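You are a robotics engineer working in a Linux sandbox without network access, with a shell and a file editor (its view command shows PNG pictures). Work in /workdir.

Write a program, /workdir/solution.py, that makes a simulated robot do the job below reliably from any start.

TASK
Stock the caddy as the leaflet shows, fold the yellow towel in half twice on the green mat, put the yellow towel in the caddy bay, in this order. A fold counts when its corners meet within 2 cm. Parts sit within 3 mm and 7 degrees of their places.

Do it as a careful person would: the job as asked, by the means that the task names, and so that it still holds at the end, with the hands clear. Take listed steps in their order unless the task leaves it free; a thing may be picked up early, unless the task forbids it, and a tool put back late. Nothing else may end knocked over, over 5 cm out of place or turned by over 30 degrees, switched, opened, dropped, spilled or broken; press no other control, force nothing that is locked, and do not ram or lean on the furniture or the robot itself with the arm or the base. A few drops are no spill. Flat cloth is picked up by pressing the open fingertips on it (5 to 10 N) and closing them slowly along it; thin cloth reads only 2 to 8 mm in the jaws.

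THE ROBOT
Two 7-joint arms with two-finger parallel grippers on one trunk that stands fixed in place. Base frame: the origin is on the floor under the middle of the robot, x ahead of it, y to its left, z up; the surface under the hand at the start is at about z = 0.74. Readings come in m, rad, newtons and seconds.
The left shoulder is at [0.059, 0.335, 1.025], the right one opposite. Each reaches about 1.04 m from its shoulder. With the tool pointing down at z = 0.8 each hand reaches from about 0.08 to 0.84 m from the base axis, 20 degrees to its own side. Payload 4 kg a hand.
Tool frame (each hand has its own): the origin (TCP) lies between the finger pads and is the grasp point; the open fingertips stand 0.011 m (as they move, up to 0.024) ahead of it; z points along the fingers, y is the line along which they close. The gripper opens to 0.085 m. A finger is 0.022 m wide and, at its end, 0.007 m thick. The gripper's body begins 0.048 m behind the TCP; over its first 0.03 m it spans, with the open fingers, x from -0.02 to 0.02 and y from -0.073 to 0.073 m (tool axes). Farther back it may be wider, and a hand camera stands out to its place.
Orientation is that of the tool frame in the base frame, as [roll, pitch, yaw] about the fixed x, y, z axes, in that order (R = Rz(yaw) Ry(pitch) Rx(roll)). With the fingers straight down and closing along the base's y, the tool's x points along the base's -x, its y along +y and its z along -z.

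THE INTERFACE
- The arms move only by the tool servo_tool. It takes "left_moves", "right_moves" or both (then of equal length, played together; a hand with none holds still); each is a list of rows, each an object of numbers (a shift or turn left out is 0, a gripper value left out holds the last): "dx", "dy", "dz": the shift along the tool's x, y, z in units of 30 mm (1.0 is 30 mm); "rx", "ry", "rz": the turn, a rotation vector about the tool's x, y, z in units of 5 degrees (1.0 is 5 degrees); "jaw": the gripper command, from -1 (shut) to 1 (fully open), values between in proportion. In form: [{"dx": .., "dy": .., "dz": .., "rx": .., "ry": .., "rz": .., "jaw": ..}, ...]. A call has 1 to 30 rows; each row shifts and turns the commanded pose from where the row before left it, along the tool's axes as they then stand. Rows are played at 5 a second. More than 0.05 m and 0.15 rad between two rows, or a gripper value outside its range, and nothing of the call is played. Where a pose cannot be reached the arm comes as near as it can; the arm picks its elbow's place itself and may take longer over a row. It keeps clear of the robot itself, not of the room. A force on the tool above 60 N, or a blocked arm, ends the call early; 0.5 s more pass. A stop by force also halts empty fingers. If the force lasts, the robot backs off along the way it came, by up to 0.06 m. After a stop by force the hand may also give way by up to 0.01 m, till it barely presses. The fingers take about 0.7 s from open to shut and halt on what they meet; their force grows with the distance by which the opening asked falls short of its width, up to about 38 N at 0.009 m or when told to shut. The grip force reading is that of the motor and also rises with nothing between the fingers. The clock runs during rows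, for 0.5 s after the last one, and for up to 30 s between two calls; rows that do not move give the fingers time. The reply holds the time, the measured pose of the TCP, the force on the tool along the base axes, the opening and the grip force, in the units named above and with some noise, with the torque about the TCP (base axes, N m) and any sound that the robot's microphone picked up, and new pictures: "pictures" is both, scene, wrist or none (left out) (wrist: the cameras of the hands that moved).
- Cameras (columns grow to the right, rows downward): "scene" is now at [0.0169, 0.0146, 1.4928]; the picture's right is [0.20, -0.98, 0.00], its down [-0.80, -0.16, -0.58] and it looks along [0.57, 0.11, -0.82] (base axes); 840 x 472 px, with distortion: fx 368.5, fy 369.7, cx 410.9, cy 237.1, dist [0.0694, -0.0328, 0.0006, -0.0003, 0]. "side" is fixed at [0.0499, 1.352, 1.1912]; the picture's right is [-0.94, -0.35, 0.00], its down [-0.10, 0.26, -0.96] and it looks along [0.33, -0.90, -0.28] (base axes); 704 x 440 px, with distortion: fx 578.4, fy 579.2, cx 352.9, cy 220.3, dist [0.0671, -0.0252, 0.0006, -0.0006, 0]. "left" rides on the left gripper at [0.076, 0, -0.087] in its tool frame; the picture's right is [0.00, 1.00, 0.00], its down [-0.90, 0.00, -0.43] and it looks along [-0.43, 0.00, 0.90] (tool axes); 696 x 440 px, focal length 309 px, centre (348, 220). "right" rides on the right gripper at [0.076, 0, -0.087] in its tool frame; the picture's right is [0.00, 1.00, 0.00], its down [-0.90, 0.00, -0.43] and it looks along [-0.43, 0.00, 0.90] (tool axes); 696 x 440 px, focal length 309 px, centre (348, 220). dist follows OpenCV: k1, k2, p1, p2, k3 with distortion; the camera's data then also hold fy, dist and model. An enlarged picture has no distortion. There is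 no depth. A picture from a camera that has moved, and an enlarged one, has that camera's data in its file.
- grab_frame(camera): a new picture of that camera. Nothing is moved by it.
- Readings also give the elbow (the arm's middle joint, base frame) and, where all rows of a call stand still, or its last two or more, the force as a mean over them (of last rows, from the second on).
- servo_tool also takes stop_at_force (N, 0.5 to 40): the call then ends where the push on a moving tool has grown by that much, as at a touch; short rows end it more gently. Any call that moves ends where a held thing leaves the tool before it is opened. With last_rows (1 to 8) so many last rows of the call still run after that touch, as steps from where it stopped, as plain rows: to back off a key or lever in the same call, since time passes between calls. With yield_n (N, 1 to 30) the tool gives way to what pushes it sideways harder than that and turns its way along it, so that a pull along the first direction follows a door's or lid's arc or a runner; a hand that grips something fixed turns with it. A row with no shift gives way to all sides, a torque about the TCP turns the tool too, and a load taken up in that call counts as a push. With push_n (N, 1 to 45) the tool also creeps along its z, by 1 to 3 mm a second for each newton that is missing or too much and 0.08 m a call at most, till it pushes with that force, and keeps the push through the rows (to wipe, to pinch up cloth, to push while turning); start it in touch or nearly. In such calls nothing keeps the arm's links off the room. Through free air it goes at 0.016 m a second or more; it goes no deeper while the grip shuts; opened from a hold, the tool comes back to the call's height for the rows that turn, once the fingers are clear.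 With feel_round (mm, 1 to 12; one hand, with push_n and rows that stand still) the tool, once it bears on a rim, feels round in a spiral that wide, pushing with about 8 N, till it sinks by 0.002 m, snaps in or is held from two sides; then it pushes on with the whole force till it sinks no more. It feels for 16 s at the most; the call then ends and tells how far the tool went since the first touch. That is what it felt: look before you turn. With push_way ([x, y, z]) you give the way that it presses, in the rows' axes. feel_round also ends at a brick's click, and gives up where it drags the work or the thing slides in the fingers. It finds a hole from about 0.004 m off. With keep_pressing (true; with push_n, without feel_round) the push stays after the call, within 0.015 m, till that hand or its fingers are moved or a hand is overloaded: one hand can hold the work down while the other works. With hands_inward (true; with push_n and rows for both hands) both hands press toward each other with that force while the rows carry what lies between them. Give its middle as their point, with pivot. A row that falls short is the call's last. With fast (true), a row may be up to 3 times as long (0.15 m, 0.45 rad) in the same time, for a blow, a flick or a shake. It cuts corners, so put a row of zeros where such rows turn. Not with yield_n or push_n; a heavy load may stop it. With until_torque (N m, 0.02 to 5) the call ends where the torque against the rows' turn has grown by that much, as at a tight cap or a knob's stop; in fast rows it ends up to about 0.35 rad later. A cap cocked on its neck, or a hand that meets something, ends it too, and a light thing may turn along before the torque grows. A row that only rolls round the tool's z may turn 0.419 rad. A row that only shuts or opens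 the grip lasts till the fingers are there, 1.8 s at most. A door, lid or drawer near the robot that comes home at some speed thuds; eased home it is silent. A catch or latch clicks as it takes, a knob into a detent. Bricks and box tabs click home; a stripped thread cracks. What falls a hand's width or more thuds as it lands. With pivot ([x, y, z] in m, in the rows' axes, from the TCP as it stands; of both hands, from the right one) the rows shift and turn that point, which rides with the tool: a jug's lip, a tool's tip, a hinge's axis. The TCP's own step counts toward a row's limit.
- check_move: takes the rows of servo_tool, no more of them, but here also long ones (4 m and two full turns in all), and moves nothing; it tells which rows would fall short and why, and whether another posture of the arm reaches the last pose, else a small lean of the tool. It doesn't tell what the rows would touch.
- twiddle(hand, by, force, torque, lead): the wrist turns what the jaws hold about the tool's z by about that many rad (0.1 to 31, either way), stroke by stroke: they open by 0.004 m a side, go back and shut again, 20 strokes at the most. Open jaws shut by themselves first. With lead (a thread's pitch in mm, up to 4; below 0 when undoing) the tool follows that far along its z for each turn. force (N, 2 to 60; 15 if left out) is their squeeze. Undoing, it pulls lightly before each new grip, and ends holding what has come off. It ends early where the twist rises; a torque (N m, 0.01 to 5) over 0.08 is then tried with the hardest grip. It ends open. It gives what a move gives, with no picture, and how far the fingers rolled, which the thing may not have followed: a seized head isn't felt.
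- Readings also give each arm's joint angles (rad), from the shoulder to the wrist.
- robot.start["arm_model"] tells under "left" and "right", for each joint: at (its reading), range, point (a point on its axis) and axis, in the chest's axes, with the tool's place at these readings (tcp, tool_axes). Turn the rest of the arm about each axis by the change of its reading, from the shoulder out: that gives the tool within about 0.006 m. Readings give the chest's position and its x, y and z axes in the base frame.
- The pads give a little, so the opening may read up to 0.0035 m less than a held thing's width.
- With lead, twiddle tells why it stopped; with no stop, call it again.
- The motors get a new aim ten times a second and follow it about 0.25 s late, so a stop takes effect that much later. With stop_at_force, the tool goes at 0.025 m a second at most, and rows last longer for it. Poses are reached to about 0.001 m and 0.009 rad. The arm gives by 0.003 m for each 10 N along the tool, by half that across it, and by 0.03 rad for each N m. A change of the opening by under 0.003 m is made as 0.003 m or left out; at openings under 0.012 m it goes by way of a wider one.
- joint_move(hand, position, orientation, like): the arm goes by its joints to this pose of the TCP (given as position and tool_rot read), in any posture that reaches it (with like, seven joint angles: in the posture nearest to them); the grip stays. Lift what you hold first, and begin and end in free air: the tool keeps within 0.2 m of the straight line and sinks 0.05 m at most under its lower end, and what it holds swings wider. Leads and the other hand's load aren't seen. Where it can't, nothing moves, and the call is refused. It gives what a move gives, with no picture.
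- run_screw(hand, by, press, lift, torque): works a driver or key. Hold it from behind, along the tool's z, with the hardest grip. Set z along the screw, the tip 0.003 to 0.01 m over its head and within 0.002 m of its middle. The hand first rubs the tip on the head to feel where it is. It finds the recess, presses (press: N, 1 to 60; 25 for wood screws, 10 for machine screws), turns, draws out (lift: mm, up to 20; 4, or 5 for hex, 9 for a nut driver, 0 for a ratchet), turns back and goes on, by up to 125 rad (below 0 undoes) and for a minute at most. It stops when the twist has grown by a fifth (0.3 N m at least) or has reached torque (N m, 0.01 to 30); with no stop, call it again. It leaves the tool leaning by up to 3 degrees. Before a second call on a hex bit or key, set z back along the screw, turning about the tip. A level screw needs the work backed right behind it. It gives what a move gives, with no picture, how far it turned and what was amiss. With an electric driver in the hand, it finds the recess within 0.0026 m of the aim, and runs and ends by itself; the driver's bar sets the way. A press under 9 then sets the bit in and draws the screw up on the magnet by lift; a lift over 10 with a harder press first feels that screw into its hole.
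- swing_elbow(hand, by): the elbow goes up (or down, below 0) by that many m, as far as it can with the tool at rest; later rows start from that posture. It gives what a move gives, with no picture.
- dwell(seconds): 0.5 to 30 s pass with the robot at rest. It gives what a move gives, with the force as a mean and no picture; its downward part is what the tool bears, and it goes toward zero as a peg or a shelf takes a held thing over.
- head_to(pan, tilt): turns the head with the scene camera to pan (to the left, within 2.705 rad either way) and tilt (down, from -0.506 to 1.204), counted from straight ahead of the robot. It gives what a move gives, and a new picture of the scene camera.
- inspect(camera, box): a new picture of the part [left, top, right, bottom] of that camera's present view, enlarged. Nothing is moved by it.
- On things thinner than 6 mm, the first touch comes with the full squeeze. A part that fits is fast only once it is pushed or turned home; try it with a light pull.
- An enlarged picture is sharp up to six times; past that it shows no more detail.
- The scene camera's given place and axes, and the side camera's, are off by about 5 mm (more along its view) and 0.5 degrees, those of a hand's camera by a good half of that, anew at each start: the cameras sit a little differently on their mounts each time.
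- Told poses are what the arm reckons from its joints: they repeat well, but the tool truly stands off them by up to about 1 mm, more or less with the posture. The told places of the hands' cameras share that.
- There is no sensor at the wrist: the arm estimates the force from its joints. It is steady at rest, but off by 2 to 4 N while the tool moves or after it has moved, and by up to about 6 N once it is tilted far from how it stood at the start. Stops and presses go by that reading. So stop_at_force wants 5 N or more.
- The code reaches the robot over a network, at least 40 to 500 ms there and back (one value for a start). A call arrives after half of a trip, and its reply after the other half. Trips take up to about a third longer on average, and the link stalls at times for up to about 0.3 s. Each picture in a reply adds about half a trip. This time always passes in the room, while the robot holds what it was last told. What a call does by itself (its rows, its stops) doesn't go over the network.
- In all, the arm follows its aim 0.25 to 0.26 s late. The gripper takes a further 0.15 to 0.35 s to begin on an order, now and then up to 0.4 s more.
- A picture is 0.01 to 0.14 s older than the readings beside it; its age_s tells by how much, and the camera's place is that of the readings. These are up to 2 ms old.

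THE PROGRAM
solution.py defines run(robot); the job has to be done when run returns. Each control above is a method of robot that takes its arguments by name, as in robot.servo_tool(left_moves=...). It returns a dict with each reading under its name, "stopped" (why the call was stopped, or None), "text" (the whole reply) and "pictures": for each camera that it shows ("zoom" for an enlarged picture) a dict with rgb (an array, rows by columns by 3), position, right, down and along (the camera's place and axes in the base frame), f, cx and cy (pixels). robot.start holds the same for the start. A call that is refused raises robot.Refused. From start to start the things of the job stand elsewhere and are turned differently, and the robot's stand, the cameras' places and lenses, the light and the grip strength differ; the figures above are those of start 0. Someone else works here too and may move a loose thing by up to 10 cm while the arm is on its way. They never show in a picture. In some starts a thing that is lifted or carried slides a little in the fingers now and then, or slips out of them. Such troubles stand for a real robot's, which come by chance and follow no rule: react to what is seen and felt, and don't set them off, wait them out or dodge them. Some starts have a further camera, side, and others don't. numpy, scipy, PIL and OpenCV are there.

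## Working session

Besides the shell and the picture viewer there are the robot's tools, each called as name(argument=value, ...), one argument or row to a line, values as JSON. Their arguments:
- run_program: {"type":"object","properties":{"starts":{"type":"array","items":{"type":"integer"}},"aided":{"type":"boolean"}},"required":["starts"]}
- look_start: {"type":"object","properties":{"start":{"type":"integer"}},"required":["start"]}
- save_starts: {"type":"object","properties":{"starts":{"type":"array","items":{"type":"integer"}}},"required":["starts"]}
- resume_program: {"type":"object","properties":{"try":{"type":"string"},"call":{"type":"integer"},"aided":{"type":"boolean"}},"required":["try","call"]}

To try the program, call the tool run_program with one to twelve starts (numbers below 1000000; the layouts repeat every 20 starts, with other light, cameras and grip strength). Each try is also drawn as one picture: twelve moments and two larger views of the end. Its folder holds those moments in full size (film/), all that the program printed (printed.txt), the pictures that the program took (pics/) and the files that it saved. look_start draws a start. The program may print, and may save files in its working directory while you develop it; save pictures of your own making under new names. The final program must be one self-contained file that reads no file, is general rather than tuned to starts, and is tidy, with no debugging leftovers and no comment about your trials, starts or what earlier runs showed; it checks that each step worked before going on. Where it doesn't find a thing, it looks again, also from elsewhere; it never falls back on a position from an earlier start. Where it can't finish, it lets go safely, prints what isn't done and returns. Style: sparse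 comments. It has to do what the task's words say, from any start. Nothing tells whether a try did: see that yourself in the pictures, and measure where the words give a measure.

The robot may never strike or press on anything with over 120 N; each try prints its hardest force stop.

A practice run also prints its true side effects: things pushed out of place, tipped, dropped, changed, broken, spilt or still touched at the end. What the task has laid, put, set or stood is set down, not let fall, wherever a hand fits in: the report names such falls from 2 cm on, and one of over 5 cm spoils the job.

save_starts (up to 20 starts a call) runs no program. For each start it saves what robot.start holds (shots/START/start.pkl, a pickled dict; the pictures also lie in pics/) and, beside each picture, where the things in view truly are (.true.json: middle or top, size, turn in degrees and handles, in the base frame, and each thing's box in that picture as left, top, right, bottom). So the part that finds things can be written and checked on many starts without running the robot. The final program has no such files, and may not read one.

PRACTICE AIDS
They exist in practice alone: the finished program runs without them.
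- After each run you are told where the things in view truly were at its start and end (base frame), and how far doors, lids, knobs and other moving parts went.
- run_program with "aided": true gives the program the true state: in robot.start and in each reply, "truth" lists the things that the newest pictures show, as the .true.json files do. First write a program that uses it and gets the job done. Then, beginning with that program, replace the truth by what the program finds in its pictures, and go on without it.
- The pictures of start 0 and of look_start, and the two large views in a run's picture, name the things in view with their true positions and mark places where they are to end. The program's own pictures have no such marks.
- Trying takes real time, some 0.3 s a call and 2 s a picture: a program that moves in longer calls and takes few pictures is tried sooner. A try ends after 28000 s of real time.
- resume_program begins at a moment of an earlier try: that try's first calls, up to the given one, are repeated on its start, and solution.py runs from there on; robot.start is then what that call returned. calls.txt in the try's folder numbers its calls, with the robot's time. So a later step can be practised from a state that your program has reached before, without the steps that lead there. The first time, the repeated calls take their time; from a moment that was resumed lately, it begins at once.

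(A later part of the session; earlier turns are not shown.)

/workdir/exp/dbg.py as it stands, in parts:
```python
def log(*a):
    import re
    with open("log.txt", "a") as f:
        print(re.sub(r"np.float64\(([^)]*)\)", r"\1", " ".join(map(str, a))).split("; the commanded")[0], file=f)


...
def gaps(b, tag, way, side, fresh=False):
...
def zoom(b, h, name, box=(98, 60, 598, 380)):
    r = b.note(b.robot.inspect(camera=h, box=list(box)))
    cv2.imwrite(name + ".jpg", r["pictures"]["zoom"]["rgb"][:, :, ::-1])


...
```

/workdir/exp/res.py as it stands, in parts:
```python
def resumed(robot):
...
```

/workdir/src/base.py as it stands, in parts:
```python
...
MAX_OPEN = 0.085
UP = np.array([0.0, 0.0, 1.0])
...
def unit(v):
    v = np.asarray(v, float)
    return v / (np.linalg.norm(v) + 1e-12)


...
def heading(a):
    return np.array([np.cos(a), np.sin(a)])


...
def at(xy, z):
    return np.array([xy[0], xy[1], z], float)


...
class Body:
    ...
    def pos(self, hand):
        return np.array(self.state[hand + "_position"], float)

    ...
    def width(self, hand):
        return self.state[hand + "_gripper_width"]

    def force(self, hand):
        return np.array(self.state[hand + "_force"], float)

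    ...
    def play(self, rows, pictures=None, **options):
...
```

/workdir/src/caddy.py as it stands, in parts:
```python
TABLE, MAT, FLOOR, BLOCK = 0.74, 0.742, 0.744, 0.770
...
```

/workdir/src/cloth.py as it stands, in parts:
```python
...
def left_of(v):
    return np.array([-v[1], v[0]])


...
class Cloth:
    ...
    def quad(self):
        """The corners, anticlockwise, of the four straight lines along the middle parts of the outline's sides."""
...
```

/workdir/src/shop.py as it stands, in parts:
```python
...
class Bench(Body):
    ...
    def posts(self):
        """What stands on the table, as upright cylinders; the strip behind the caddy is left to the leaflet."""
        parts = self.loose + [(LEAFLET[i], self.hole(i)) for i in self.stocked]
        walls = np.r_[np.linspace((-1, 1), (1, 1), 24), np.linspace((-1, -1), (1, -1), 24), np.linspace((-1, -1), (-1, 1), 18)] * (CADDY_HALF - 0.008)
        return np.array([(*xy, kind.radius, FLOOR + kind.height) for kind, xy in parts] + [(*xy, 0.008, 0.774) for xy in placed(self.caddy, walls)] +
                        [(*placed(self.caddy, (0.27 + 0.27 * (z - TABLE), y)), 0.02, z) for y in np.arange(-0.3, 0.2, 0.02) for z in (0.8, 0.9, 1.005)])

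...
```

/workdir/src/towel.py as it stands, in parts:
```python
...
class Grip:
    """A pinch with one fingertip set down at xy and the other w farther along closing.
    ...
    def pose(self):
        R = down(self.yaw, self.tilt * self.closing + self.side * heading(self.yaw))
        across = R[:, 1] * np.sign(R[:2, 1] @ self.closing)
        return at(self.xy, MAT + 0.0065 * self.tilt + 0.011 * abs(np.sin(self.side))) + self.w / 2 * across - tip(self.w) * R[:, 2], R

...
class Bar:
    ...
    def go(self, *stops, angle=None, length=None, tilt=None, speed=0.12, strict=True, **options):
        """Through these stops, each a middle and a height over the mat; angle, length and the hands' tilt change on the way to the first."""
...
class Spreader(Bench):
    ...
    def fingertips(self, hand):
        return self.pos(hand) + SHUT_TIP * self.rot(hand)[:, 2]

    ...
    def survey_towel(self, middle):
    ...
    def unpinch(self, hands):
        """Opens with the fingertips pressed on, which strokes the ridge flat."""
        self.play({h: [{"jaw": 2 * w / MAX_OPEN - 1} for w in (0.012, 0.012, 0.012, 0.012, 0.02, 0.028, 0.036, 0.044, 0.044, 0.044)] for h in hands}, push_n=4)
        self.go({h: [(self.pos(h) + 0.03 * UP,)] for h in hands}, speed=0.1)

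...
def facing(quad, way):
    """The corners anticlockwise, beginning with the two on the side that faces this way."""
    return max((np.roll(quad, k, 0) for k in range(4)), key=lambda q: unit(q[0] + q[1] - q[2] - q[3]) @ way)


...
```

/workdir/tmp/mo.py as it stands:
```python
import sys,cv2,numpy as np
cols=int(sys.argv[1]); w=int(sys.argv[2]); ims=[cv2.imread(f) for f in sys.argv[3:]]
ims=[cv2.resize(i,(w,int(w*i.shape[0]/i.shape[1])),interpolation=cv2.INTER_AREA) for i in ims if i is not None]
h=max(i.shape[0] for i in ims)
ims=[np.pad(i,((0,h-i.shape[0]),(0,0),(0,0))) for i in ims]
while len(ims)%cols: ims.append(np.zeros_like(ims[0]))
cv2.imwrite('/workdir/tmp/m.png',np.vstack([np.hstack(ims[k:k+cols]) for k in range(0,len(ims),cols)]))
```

```bash
cd /workdir; for r in 069 076 078 083 086 087; do d=$(ls -d runs/${r}_* | head -1); echo "######## $d"; awk '/def second_fold/{f=1; c=0} f{print; c++} f&&/gaps\(self, "fold2"|gaps\(b, "fold2"/{f=0} c>48{f=0}' $d/solution.py | grep -v "log(\|zoom(\|gaps(\|aims(" | tail -n 34 | cut -c1-190; done | head -190
```

```text
######## runs/069_start0
    def second_fold(self, grips, length):
        self.hover(grips)
        self.centre_grip("left", grips["left"], -0.005)
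        self.centre_grip("right", grips["right"], 0.011)
        self.gather(grips)
        p, inward = self.pos("left"), at(-0.025 * left_of(grips["left"].closing), 0)
        self.go({"left": [(p + 0.005 * UP,), (p + 0.03 * UP, None, 0.034), (p + inward + 0.03 * UP,)]}, speed=0.08)
        self.move("left", p + inward + 0.004 * UP, speed=0.06)
        self.nip(grips, 0.0026)
        bar, drop = Bar(self), length / 2 - 0.017
        end = np.array([placed(self.caddy, BAY)[0] - 0.004, self.mat[1] - 0.14])
        bar.go((bar.middle, drop + 0.03), speed=0.1)
        bar.lay(end, -Y, drop, 0.1, 0.011, 0.0)
        self.let_go({h: -Y for h in HANDS}, 0.02, 0.0)
######## runs/076_start10
    def second_fold(self, cloth):
        """The left hand takes the bare strip of the lower layer, and the upper layer rides on it."""
        grips = self.line_grips(cloth.quad(), 0.0, (0.02, 0.011))
        self.hover(grips)
        self.centre_grip("left", grips["left"], np.clip(self.strip - 0.003, 0.006, 0.014) - 0.011)
        self.centre_grip("right", grips["right"], 0.013 + min(0.05 * abs(grips["right"].side), 0.007))
        self.pinch_line(grips)
        self.depth = cloth.box()[1] / 2
        bar, drop = Bar(self), self.depth - 0.017
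        end = np.array([placed(self.caddy, BAY)[0] - 0.004, self.mat[1] - 0.14])
        bar.go((bar.middle, drop + 0.03), speed=0.1)
        hanging(self)
        snap(self, "hang%02d" % self.round, self.robot.grab_frame(camera="scene"), "scene")
        bar.go((np.array([end[0], bar.middle[1]]), drop + 0.03), angle=0.0, speed=0.1)
        # Tilted hands bend the layers less, so they slide less on each other.
        bar.lay(end, -Y, drop, 0.14, 0.013, 0.0, tilt=TILT, sink=0.035)
        self.slip_out(-Y)
######## runs/078_start0
    def second_fold(self, cloth):
        """The left hand takes the bare strip of the lower layer, and the upper layer rides on it."""
        grips = self.line_grips(cloth.quad(), 0.0, (0.02, 0.011))
        self.hover(grips)
        self.centre_grip("left", grips["left"], 0.014)
        self.centre_grip("right", grips["right"], 0.013)
        poses = {h: grip.pose() for h, grip in grips.items()}
        self.go({h: [(p + 0.03 * UP, R), (p + 0.005 * UP,)] for h, (p, R) in poses.items()}, speed=0.08)
        self.drag({"left": -0.016 * left_of(grips["left"].closing), "right": np.zeros(2)})
        self.go({h: [(p + 0.05 * UP, R)] for h, (p, R) in poses.items()}, speed=0.1)
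        self.centre_grip("left", grips["left"], -0.002)
        self.pinch_line(grips)
        self.depth = cloth.box()[1] / 2
        bar, drop = Bar(self), self.depth - 0.017
        end = np.array([placed(self.caddy, BAY)[0] - 0.004, self.mat[1] - 0.14])
        bar.go((bar.middle, drop + 0.03), speed=0.1)
        hanging(self)
        snap(self, "hang%02d" % self.round, self.robot.grab_frame(camera="scene"), "scene")
        bar.go((np.array([end[0], bar.middle[1]]), drop + 0.03), angle=0.0, speed=0.1)
        # Tilted hands bend the layers less, so they slide less on each other.
        bar.lay(end, -Y, drop, 0.14, 0.013, 0.0, tilt=TILT, sink=0.035)
        self.slip_out(-Y)
######## runs/083_start7
        a, b, c, d = facing(cloth.quad(), X)
        out = unit(a + b - c - d)
        along = left_of(out)

        def middle(xy, inward):
            ahead, behind = (cloth.reach(xy, s * along, np.outer(np.linspace(0.012, 0.05, 8), inward)) for s in (1, -1))
            return xy + (ahead - behind) / 2 * along

        def toe(cloth, xy):
            return xy + out * (cloth.reach(xy, out, np.outer(np.linspace(-0.008, 0.008, 3), along)) + 0.005)

        left = Grip(toe(cloth, middle((a + b) / 2, -out) + V["shift"] * along), -out, V["w"], 0.07)
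        right = Grip(middle((c + d) / 2, out) + 0.014 * out - 0.022 * along, along, 0.044)
        grips, _ = best_pair(left.ways("left", self.posts(), side_cost=10.0), right.ways("right", self.posts()), 0.03)
        if not grips:
            raise Lost
        self.hover(grips)
        close = self.close_look("left", grips["left"].xy, 0.08)
        if not close.found or norm(toe(close, grips["left"].xy) - grips["left"].xy) > 0.015:
            raise Lost
        grips["left"].xy = toe(close, grips["left"].xy)
        self.go({h: [(self.pos(h) - 0.04 * UP,)] for h in HANDS}, speed=0.1)
        self.clamp({"left": grips["left"]}, 4, V["dip"])
        self.pinch_line({"right": grips["right"]})
        self.depth = cloth.box()[1] / 2
        bar, drop = Bar(self), self.depth - 0.017
        angle = bar.angle - bearing(out)
        bar.go((bar.middle, 0.035), speed=0.1)
        snap(self, "zh%02d_b" % self.round, self.robot.grab_frame(camera="left"), "left")
        bar.go((bar.middle, drop + 0.03), speed=0.1)
        hanging(self)
        snap(self, "hang%02d" % self.round, self.robot.grab_frame(camera="scene"), "scene")
        bar.lay(np.array([bar.middle[0] + 0.01, self.mat[1] - 0.14]), -Y, drop, V["graze"], 0.011, angle, sink=V["sink"])
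        self.let_go({"left": X, "right": -Y}, 0.016, V["sweep"])
######## runs/086_start7
        out = unit(a + b - c - d)
        along = left_of(out)

        def middle(xy, way):
            ahead, behind = (cloth.reach(xy, s * along, np.outer(np.linspace(0.012, 0.05, 8), -way)) for s in (1, -1))
            xy = xy + (ahead - behind) / 2 * along
            return xy + way * cloth.reach(xy, way, np.outer(np.linspace(-0.008, 0.008, 3), along))

        far, near = middle((a + b) / 2, out), middle((c + d) / 2, -out)
        back, posts = V["back"] * unit(near - far), self.posts()
        left = Grip(far - 0.018 * out - 0.022 * along, along, 0.044).ways("left", posts)
        grips, _ = best_pair(left, Grip(near - 0.006 * out, out, 0.03, 0.15).ways("right", posts), 0.03)
        if not grips:
            raise Lost
        self.hover(grips)
        self.move("left", self.pos("left") - 0.04 * UP, speed=0.1)
        self.clamp({"right": grips["right"]}, 6, 0.0055)
        self.gather({"left": grips["left"]}, to=0.044 - V["seed"])
        self.move("left", self.pos("left") + 0.007 * UP, speed=0.05)
        self.move("left", w=V["w"])
        for k in range(2):
            self.go({h: [(self.pos(h) + at(back / 2, 0),)] for h in HANDS}, speed=0.04)
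        self.go({"left": [(self.pos("left") + (tip(w) - tip(V["w"])) * UP, None, w) for w in np.r_[np.linspace(V["w"], 0, 7), 0, 0]]})
        self.move("right", self.pos("right") - at(0.009 * out, 0), w=0.03)
        held = copy.copy(grips["left"])
        held.balls = np.r_[hand_balls(self.pos("left"), self.rot("left"), 0.0), arm_balls("left", self.pos("left"), self.rot("left"))]
        grips, _ = best_pair([held], Grip(near + back + V["inset"] * out - 0.022 * along, along, 0.044).ways("right", posts), 0.03)
        if not grips:
            raise Lost
        p, R = grips["right"].pose()
        self.go({"right": [(self.pos("right") + at(-0.015 * out, 0.03),), (p + at(-0.02 * out, 0.035), R, 0.044), (p + 0.03 * UP,)]}, speed=0.1)
        self.pinch_line({"right": grips["right"]})
        self.depth = cloth.box()[1] / 2
        bar, drop = Bar(self), self.depth - 0.017
######## runs/087_start7
        a, b, c, d = facing(cloth.quad(), X)
        out = unit(a + b - c - d)
        along = left_of(out)

        def middle(xy, way):
            ahead, behind = (cloth.reach(xy, s * along, np.outer(np.linspace(0.012, 0.05, 8), -way)) for s in (1, -1))
            xy = xy + (ahead - behind) / 2 * along
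            return xy + way * cloth.reach(xy, way, np.outer(np.linspace(-0.008, 0.008, 3), along))

        def edge():
            close = self.close_look("left", far, 0.08)
            return close.reach(far - 0.04 * out, out, np.outer(np.linspace(-0.02, 0.02, 5), along)) - 0.04

        far, near, posts = middle((a + b) / 2, out), middle((c + d) / 2, -out), self.posts()
        lefts = [g for g in Grip(far + 0.004 * out - 0.022 * along, along, 0.044).ways("left", posts) if g.side * heading(g.yaw) @ out > V["lean"]]
        grips, _ = best_pair(lefts, Grip(near + V["hold"] * out - 0.022 * along, along, 0.044).ways("right", posts), 0.03)
        if not grips:
            raise Lost
        self.hover(grips)
        left, right = grips["left"], grips["right"]
        self.go({"left": [(left.pose()[0] + 0.03 * UP,)], "right": [(right.pose()[0] + 0.008 * UP,)]}, speed=0.1)
        before = edge()
        self.stroke("right", -V["back"] * out)
        now = edge()
        left.xy = far + (now + 0.011 - V["bite"]) * out - 0.022 * along
        self.gather({"left": left})
        self.go({"left": [(self.pos("left") + z / 1000 * UP, None, 0.0) for z in (1, 1.5, 2, 2.5, 3, 3.5, 4, 4)]})
        self.stroke("right", V["forth"] * out, 1)
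        right.xy = near + V["inset"] * out - 0.022 * along
        self.go({"right": [(self.pos("right") + 0.015 * UP,), (right.pose()[0] + 0.03 * UP,)]}, speed=0.08)
        self.pinch_line({"right": right})
        self.depth = cloth.box()[1] / 2
        bar, drop = Bar(self), self.depth - 0.017
        angle = bar.angle - bearing(out)
```

```bash
cd /workdir; cat mk3.sh mk2.sh mk.sh; cat exp/y1.py; cat exp/r4.py | head -40; head -3 runs/084_start7/log.txt | cut -c1-250; sed -n 84,94p runs/084_start7/calls.txt; grep -n "fold1" runs/084_start7/log.txt | head -2
```

```text
#!/bin/sh
# mk3.sh RUN exp.py
L=$(grep "^cal" runs/$1/log.txt | head -1 | sed -e 's/^cal //' -e 's/\] \[/], [/g')
{ echo; echo; echo "CAL = ($L)"; cat exp/res.py "$2"; } > tmp/_x.py && ./mk2.sh tmp/_x.py
cd /workdir; ./mk.sh src/base.py src/see.py src/caddy.py src/parts.py src/cloth.py src/shop.py src/towel.py exp/dbg.py "$@"
#!/bin/bash
cat "$@" > /workdir/solution.py
python3 -m py_compile /workdir/solution.py


def run(robot):
    b = resumed(robot)
    b.stocked = []
    b.dice, b.let_go_at, b.laid, b.ironed, b.green = np.random.default_rng(0), [], X, [], None
    b.folds = b.flips = b.tries = b.unfoldings = b.round = 0
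    b.folds, b.round = 1, 1
    cloth = b.survey_towel(b.mat)
    progress(b, cloth)
    log("halved", b.is_halved(cloth))
    b.second_fold(cloth)
    b.folds, b.round = 2, 2
    cloth = b.survey_towel(b.mat)
    progress(b, cloth)
    log("quartered", b.is_quartered(cloth, 0.017))
    way = unit((1, 1))
    for inset, force in ((0.025, 6), (0.012, 6), (0.012, 15)):
        pat(b, cloth.farthest(way) - inset * way, way, force=force)
    b.round = 3
    cloth = b.survey_towel(b.mat)
    log("quartered", b.is_quartered(cloth, 0.017))
    b.carry(cloth)
    b.round = 4
    cloth = b.survey_towel(b.mat)
    log("mat area", cloth.area)
    cloth = b.find_towel()
    log("in bay", b.lies_in_bay(cloth))
    b.fetch(cloth)
    b.round, b.folds = 5, 0
    progress(b, b.survey_towel(b.mat))


V = dict(hold=0.068, bare=0.012, bite=0.006, inset=0.016, graze=0.12, sink=0.035, sweep=0.0)
LIMIT = 480


def extents(b, cloth, tag):
    a_, b_, c, d = facing(cloth.quad(), Y)
    out, side = unit(a_ + b_ - c - d), unit(a_ + d - b_ - c)
    o = cloth.centre

    def span(way, other, ks):
        return [mm(cloth.reach(o, s * way, np.outer(ks, other))) for s in (1, -1)]
    log("   ext", tag, "X open", span(side, out, np.linspace(0.04, 0.06, 5)), "X closed", span(side, out, np.linspace(-0.06, -0.04, 5)), "Y far", span(out, side, np.linspace(0.04, 0.06, 5)), "Y near", span(out, side, np.linspace(-0.06, -0.04, 5)))


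class Trial(Folder):
    def next_step(self, cloth):
        if not self.folds or not towel(self):
            return Folder.next_step(self, cloth)
        folds, self.folds = self.folds, 0
        gap = true_gap(self, folds)
        if folds == 1:
            nudges = self.check_half(cloth, 0.0)
            log("   verdict", nudges and len(nudges), "true", mm(gap))
            if gap > 0.016:
                return self.flatten(cloth, 1)
            self.second_fold(cloth)
            self.folds = 2
            return False
        extents(self, cloth, "mat")
        self.check_square(cloth, self.view, 0.1, 1)
        corner_zoom(self, cloth)
        if gap > 0.028:
            return self.flatten(cloth, 2)
        self.carry(cloth)
        cloth = self.look_in_bay()
        drawing("it90", self.view, cloth)
        gaps(self, "in bay", Y, X)
        extents(self, cloth, "bay")
cal [[0.00047, -0.00307, 0.00279, 0.00025, -4e-05, -7e-05], [-0.00021, 0.00065, 0.00094, 0.0, -0.0003, -0.0001]] [0.4749, -0.0097, -0.0009] [0.5029, 0.3423]
from 065_start7:74
   centre left moved [-1, 0] edge 324
84 186.4 s servo_tool
85 191.7 s servo_tool
86 193.1 s servo_tool
87 195.4 s servo_tool
88 197.8 s servo_tool
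89 197.9 s grab_frame
90 203.0 s servo_tool
91 203.2 s grab_frame
92 208.7 s servo_tool
93 210.4 s servo_tool
94 215.0 s servo_tool
8:   gaps fold1 [((0, 3), [-4, 2, 0]), ((2, 1), [-1, -2, 1])]
```

```bash
cd /workdir; cat exp/res.py; cat > exp/z1.py <<'EOF'


def try_pinch(b, tag, xy, closing, w, force, side=None, out=X, n=5):
    grip = Grip(xy - w / 2 * closing, closing, w)
    ways = grip.ways("left", b.posts())
    if side is not None:
        ways = sorted(ways, key=lambda g: abs(g.side * heading(g.yaw) @ out - side) + 0.01 * g.cost)[:1]
    g = min(ways, key=lambda g: g.cost)
    p, R = g.pose()
    b.go({"left": [(at(b.pos("left"), max(b.pos("left")[2], 0.8)),), (p + 0.05 * UP, R, w)]}, speed=0.2)
    b.go({"left": [(p + 0.02 * UP, R), (p + 0.007 * UP,)]}, speed=0.1)
    rows = [{"jaw": b.jaw["left"]}] * 5 + [{"jaw": 2 * v / MAX_OPEN - 1} for v in np.linspace(w, 0.014, n + 1)[1:]]
    b.play({"left": rows}, push_n=force)
    f, z, w1 = b.force("left")[2], 1000 * (b.fingertips("left")[2] - MAT), b.width("left")
    b.go({"left": [(b.pos("left") + z / 1000 * UP, None, 0.0) for z in np.array((1, 1.5, 2, 2.5, 3, 3.5, 4, 6, 12, 20, 28)) + 0.3 * (force - 7)]})
    log(tag, "F", force, "w", w, "side", round(g.side * heading(g.yaw) @ out, 2), "| got F", f, "z %.1f" % z, "w1", w1, "width", b.width("left"))
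    gaps(b, "up", X, Y, True)
    zoom(b, "left", "z_" + tag, (0, 0, 696, 440))
    b.go({"left": [(p + 0.0 * UP,)]}, speed=0.1)
    b.unpinch(["left"])


def run(robot):
    b = resumed(robot)
    b.stocked = []
    b.dice, b.let_go_at, b.laid, b.ironed, b.green = np.random.default_rng(0), [], X, [], None
    b.folds, b.round = 1, 1
    cloth = b.survey_towel(b.mat)
    a, b_, c, d = facing(cloth.quad(), X)
    out = unit(a + b_ - c - d)
    along = left_of(out)
    gaps(b, "start", X, Y, True)
    spot = lambda k, inset: (a + b_) / 2 + k * along - inset * out
    near = lambda k, inset: (c + d) / 2 + k * along + inset * out
    try_pinch(b, "a", spot(0.11, 0.02), along, 0.044, 20, 0.0, out)
    try_pinch(b, "b", spot(-0.11, 0.02), along, 0.044, 38, 0.0, out)
    try_pinch(b, "c", spot(0.04, 0.02), along, 0.044, 20, 0.6, out)
    try_pinch(b, "d", spot(-0.04, 0.02), along, 0.044, 38, 0.6, out)
    try_pinch(b, "e", near(0.09, 0.004), along, 0.044, 7, 0.0, out)
    try_pinch(b, "f", near(-0.09, 0.009), along, 0.044, 7, 0.0, out)
    try_pinch(b, "g", near(0.0, 0.012), along, 0.044, 20, 0.0, out)
EOF
./mk3.sh 084_start7 exp/z1.py
```

```text
def resumed(robot):
    b = Folder(robot)
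    m, c, mat = CAL
    b.mount, b.caddy, b.mat = {h: np.array(x) for h, x in zip(HANDS, m)}, np.array(c), np.array(mat)
    b.stocked = list(range(8))
    b.dice, b.let_go_at, b.round = np.random.default_rng(0), [], 0
    for h in HANDS:
        if b.width(h) < 0.012:
            b.jaw[h] = -1.0
    return b


def C(b):
    return np.array(towel(b)["own_corners"])


def side_zoom(b, name, p, half=0.13):
    if not hasattr(b, "side"):
        b.side = View(b.robot.grab_frame(camera="side")["pictures"]["side"])
    px = b.side.project(p)
    k = half * b.side.K[0, 0] / norm(p - b.side.pos)
    zoom(b, "side", name, [int(px[0] - k), int(px[1] - 0.62 * k), int(px[0] + k), int(px[1] + 0.62 * k)])
```

resume_program(
  try="084_start7",
  call=90,
  aided=true,
)

```text
start 7: the program ran to its end; ended at 318 s after 66 calls; force stops 0; side effects: caddy towel is still touched; picture: runs/096_start7/film.png
truly, at the start (base frame, m): mix oil bottle middle [0.442, -0.335, 0.789], turned -63.0 degrees; mix oil bottle middle [0.577, -0.186, 0.789], turned -117.0 degrees; fuel stabilizer bottle middle [0.526, -0.339, 0.796], turned -91.0 degrees; grease jar middle [0.51, -0.231, 0.769], turned -170.0 degrees; plug socket middle [0.308, -0.17, 0.771], turned 0.0 degrees; long spark plug middle [0.36, -0.182, 0.787], turned 0.0 degrees; long spark plug middle [0.36, -0.23, 0.787], turned 0.0 degrees; tire gauge middle [0.36, -0.278, 0.808], turned 0.0 degrees; yellow towel middle [0.529, 0.277, 0.76], its own corners [[0.533, 0.291, 0.743], [0.453, 0.226, 0.746], [0.455, 0.21, 0.757], [0.662, 0.313, 0.744]], 28% lying open; green mat top [0.5, 0.335, 0.742], turned -90.0 degrees; caddy bay top [0.419, -0.01, 0.744], turned -90.0 degrees; tractor caddy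 middle [0.475, -0.01, 0.757], turned -90.0 degrees; leaflet middle [0.828, -0.079, 0.873], turned -98.0 degrees
truly, at the end (base frame, m): mix oil bottle middle [0.442, -0.335, 0.789], turned -63.0 degrees; mix oil bottle middle [0.577, -0.186, 0.789], turned -117.0 degrees; fuel stabilizer bottle middle [0.526, -0.339, 0.796], turned -91.0 degrees; grease jar middle [0.51, -0.231, 0.769], turned -170.0 degrees; plug socket middle [0.308, -0.17, 0.771], turned 0.0 degrees; long spark plug middle [0.36, -0.182, 0.787], turned 0.0 degrees; long spark plug middle [0.36, -0.23, 0.787], turned 0.0 degrees; tire gauge middle [0.36, -0.278, 0.808], turned 0.0 degrees; yellow towel middle [0.452, 0.372, 0.751], its own corners [[0.492, 0.507, 0.748], [0.472, 0.426, 0.757], [0.601, 0.254, 0.744], [0.458, 0.502, 0.749]], 36% lying open; green mat top [0.5, 0.335, 0.742], turned -90.0 degrees; caddy bay top [0.419, -0.01, 0.744], turned -90.0 degrees; tractor caddy middle [0.475, -0.01, 0.757], turned -90.0 degrees; starter pawl box middle [0.4, 0.7, 0.75], turned 7.0 degrees; leaflet middle [0.828, -0.079, 0.873], turned -98.0 degrees
```

```bash
cd /workdir; cat runs/096_start7/log.txt | cut -c1-200; python3 tmp/mo.py 3 520 runs/096_start7/z_*.jpg
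```

```text
   gaps start [((0, 3), [-5, 0, 0]), ((2, 1), [0, -2, 1])]
a F 20 w 0.044 side 0.0 | got F 18.4 z 2.6 w1 0.0147 width 0.0032
   gaps up [((3, 0), [17, -20, 16]), ((1, 2), [-5, -30, 0])]
b F 38 w 0.044 side 0.0 | got F 38.0 z 2.0 w1 0.0145 width 0.0023
   gaps up [((0, 3), [-9, 1, 1]), ((2, 1), [-3, 29, 19])]
c F 20 w 0.044 side 0.6 | got F 19.7 z 8.0 w1 0.0152 width 0.0023
   gaps up [((0, 3), [-50, 9, 6]), ((1, 2), [0, -35, 0])]
d F 38 w 0.044 side 0.6 | got F 36.9 z 8.0 w1 0.0136 width 0.0016
   gaps up [((0, 3), [-42, 5, 6]), ((1, 2), [-3, -38, 0])]
e F 7 w 0.044 side 0.0 | got F 7.5 z 1.3 w1 0.014 width 0.0021
   gaps up [((0, 3), [-34, -4, 3]), ((2, 1), [-140, 154, 15])]
      > 293.4 stopped in row 10 (left hand): the held thing left the tool
f F 7 w 0.044 side 0.0 | got F 0.9 z 0.1 w1 0.0145 width 0.0
   gaps up [((0, 3), [-34, -4, 3]), ((2, 1), [-141, 155, 14])]
g F 20 w 0.044 side 0.0 | got F 21.7 z 2.8 w1 0.0152 width 0.0028
   gaps up [((0, 3), [-34, -4, 1]), ((2, 1), [-129, 164, 7])]
```

View /workdir/tmp/m.png

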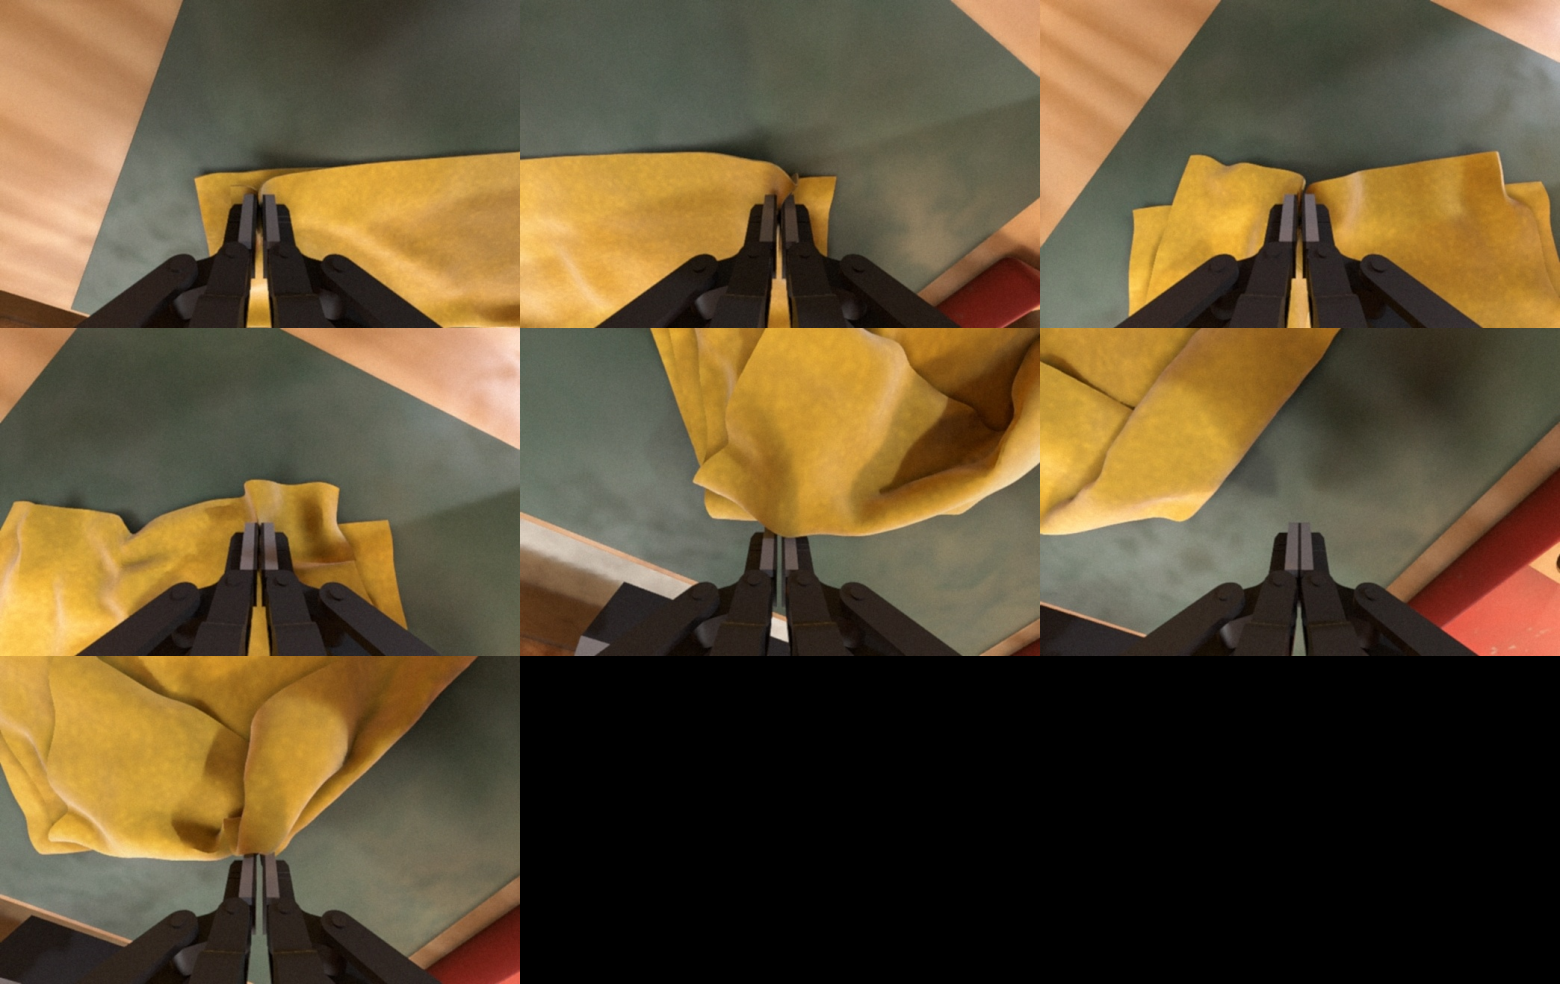

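```bash
cd /workdir; for s in 095_start36 095_start37 095_start40 095_start41 095_start42 095_start43 095_start44 095_start45; do echo "## $s"; awk '/  strip /{f=1} f&&/strip \[|edge \[|gaps|width|pinched|centre right/{print} /gaps fold2/{f=0}' runs/$s/log.txt | cut -c1-125 | sed 's/^ *//' | grep -v "laid" | head -16 | awk '{printf "%s ; ", $0} /gaps/{print ""}' | cut -c1-330; done
```

```text
## 095_start36
strip [(3.54, -0.05), (-1.17, -0.6), (3.54, -0.3)] ; edge [0, 1] ; edge [-1, 6, 12] [-5, 7, 2] [3.3 0.4 6.7] 0.0296 ; gaps drawn [((1, 0), [-1, 0, 1]), ((2, 3), [-5, 12, 14])] ; 
width 0.002 ; gaps back [((1, 0), [-2, 1, 1]), ((2, 3), [-4, 13, 14])] ; 
centre right moved [-1, 1] edge 324 ; pinched line [0.0068] ; gaps both [((1, 0), [-3, 1, 1]), ((2, 3), [-3, 12, 13])] ; 
widths [0.002, 0.0064] ; gaps hanging max 50 xy 49 [[-1, -15, 43], [0, 0, 29], [14, 28, 33], [16, 31, 36]] ; 
gaps fold2 max 14 xy 12 [[-1, -2, 1], [0, 0, 4], [6, 8, 8], [6, 5, 9]] ; 
## 095_start37
strip [(3.52, -0.05), (-1.19, -0.6), (3.52, -0.3)] ; edge [-2, 2] ; edge [-3, 11, 12] [-7, 4, 2] [1.4 0.  6.7] 0.0293 ; gaps drawn [((2, 3), [1, -11, 2]), ((1, 0), [-12, -2, 22])] ; 
width 0.0024 ; gaps back [((2, 3), [-1, -10, 1]), ((1, 0), [-10, -6, 22])] ; 
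centre right moved [0, -2] edge 319 ; pinched line [0.0077] ; gaps both [((2, 3), [-1, -9, 1]), ((1, 0), [-14, -5, 22])] ; 
widths [0.0024, 0.0077] ; gaps hanging max 72 xy 71 [[-11, -20, 52], [0, 0, 56], [-23, 39, 20], [-15, 50, 38]] ; 
gaps fold2 max 54 xy 53 [[17, -1, 1], [0, 0, 14], [47, -24, 5], [37, -21, 7]] ; 
## 095_start40
strip [(3.6, -0.05), (-1.11, -0.8), (3.6, -0.45)] ; edge [0, 1] ; edge [0, 11, 12] [-8, 7, 3] [ 0.9 -3.7  4.4] 0.0279 ; gaps drawn [((1, 0), [2, -1, 5]), ((2, 3), [-1, 12, 7])] ; 
width 0.0024 ; gaps back [((1, 0), [1, 0, 4]), ((2, 3), [-2, 10, 6])] ; 
centre right moved [2, 0] edge 319 ; pinched line [0.0045] ; gaps both [((1, 0), [-1, 2, 1]), ((2, 3), [-2, 11, 6])] ; 
widths [0.0024, 0.0024] ; gaps hanging max 43 xy 38 [[3, -1, 45], [0, 0, 30], [1, 31, 29], [-21, 28, 24]] ; 
gaps fold2 max 46 xy 45 [[-16, -5, 6], [0, 0, 1], [7, -6, 28], [26, -22, 16]] ; 
## 095_start41
strip [(3.45, -0.05), (-1.26, -0.6), (3.45, -0.45)] ; edge [1, 1] ; edge [1, 12, 12] [-4, 9, 2] [2.1 0.7 7.1] 0.0292 ; gaps drawn [((3, 2), [-5, 6, 17]), ((0, 1), [-11, 13, 13])] ; 
width 0.0016 ; gaps back [((3, 2), [-5, 8, 17]), ((0, 1), [-11, 11, 12])] ; 
centre right moved [1, 2] edge 318 ; pinched line [0.0032] ; gaps both [((3, 2), [-8, 5, 13]), ((0, 1), [-17, 15, 13])] ; 
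widths [0.0016, 0.0023] ; gaps hanging max 69 xy 68 [[-18, 4, 52], [0, 0, 31], [-4, 46, 34], [-30, 61, 21]] ; 
gaps fold2 max 50 xy 46 [[-21, -15, 1], [0, 0, 1], [6, -9, 9], [20, -35, 22]] ; 
## 095_start42
strip [(3.46, -0.05), (-4.39, 0.45), (3.46, -0.3)] ; edge [-1, 9] ; edge [-4, 11, 12] [-4, 4, 2] [3.6 0.1 7.4] 0.0381 ; edge [-11, 9, 18] [-6, 4, 3] [3.2 0.4 6.2] 0.0315 ; edge [-20, 7, 24] [-11, 3, 3] [ 1.2 -2.7  9.1] 0.0262 ; edge [-25, 8, 31] [-13, 2, 4] [2.8 1.2 6.6] 0.0175 ; gaps drawn [((0, 3), [-3, -5, 1]), ((1, 2), [-3, 
width 0.0038 ; gaps back [((3, 0), [-5, 23, 2]), ((1, 2), [-2, -3, 3])] ; 
centre right moved [1, 2] edge 289 ; pinched line [0.0024] ; gaps both [((3, 0), [-3, 21, 2]), ((1, 2), [-2, -3, 2])] ; 
widths [0.0032, 0.0024] ; gaps hanging max 50 xy 45 [[-10, -12, 48], [0, 0, 64], [-19, 32, 30], [-7, 28, 53]] ; 
gaps fold2 max 46 xy 46 [[13, -1, 1], [0, 0, 1], [44, -13, 5], [21, -7, 4]] ; 
## 095_start43
strip [(3.61, -0.05), (-4.25, 0.45), (3.61, -0.2)] ; edge [-3, 4] ; edge [-3, 13, 12] [-6, 2, 3] [ 2.  -0.8  6.4] 0.0367 ; gaps drawn [((1, 2), [-4, -2, 6]), ((3, 0), [0, -8, 6])] ; 
width 0.0028 ; gaps back [((1, 2), [-6, 1, 8]), ((3, 0), [2, -8, 6])] ; 
centre right moved [3, 0] edge 295 ; pinched line [0.0021] ; gaps both [((1, 2), [-14, -1, 4]), ((3, 0), [4, -11, 7])] ; 
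widths [0.0028, 0.0021] ; gaps hanging max 64 xy 64 [[-15, 11, 41], [0, 0, 39], [1, 51, 36], [-18, 62, 38]] ; 
gaps fold2 max 36 xy 34 [[-22, -18, 10], [0, 0, 1], [3, 5, 19], [6, -17, 32]] ; 
## 095_start44
strip [(3.6, -0.05), (-4.25, 0.45), (3.6, -0.2)] ; edge [1, 4] ; edge [1, 11, 12] [-5, 4, 3] [ 1.5 -0.5  5.6] 0.0355 ; gaps drawn [((1, 2), [-4, -2, 21]), ((0, 3), [-5, 7, 10])] ; 
width 0.0024 ; gaps back [((1, 2), [-4, -2, 21]), ((0, 3), [-5, 7, 10])] ; 
centre right moved [1, 2] edge 290 ; pinched line [0.0053] ; gaps both [((1, 2), [-10, -2, 18]), ((0, 3), [-7, 6, 8])] ; 
widths [0.0024, 0.002] ; gaps hanging max 62 xy 58 [[-6, -6, 51], [0, 0, 34], [-1, 20, 41], [-36, 44, 28]] ; 
gaps fold2 max 54 xy 51 [[-14, 4, 1], [0, 0, 1], [5, 2, 1], [17, -36, 20]] ; 
## 095_start45
strip [(3.36, -0.05), (-1.36, -0.6), (3.36, -0.3)] ; edge [-1, 1] ; edge [-9, 4, 12] [-4, 6, 3] [2.4 0.1 5.8] 0.0292 ; edge [-16, 16, 20] [-9, 6, 3] [ 1.2 -2.  10. ] 0.0195 ; edge [-18, 23, 24] [-11, 5, 3] [ 1.9 -0.8  7.2] 0.0181 ; gaps drawn [((1, 0), [-2, 7, 2]), ((3, 2), [-2, 5, 13])] ; 
width 0.0036 ; gaps back [((1, 0), [-2, 16, 4]), ((3, 2), [18, 28, 6])] ; 
centre right moved [54, 5] edge 200 ; gaps now [((3, 2), [31, 12, 8]), ((1, 0), [13, -4, 4])] ; 
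pinched [0.0023, 0.0021] ; 
```

```bash
cd /workdir; f=""; for s in 36 37 40 41 43 44; do a=$(ls runs/095_start$s/zh*_3.jpg | head -1); c=$(ls runs/095_start$s/zh*_c.jpg | head -1); f="$f $a $c"; done; python3 tmp/mo.py 4 390 $f
```

```text
(no output)
```

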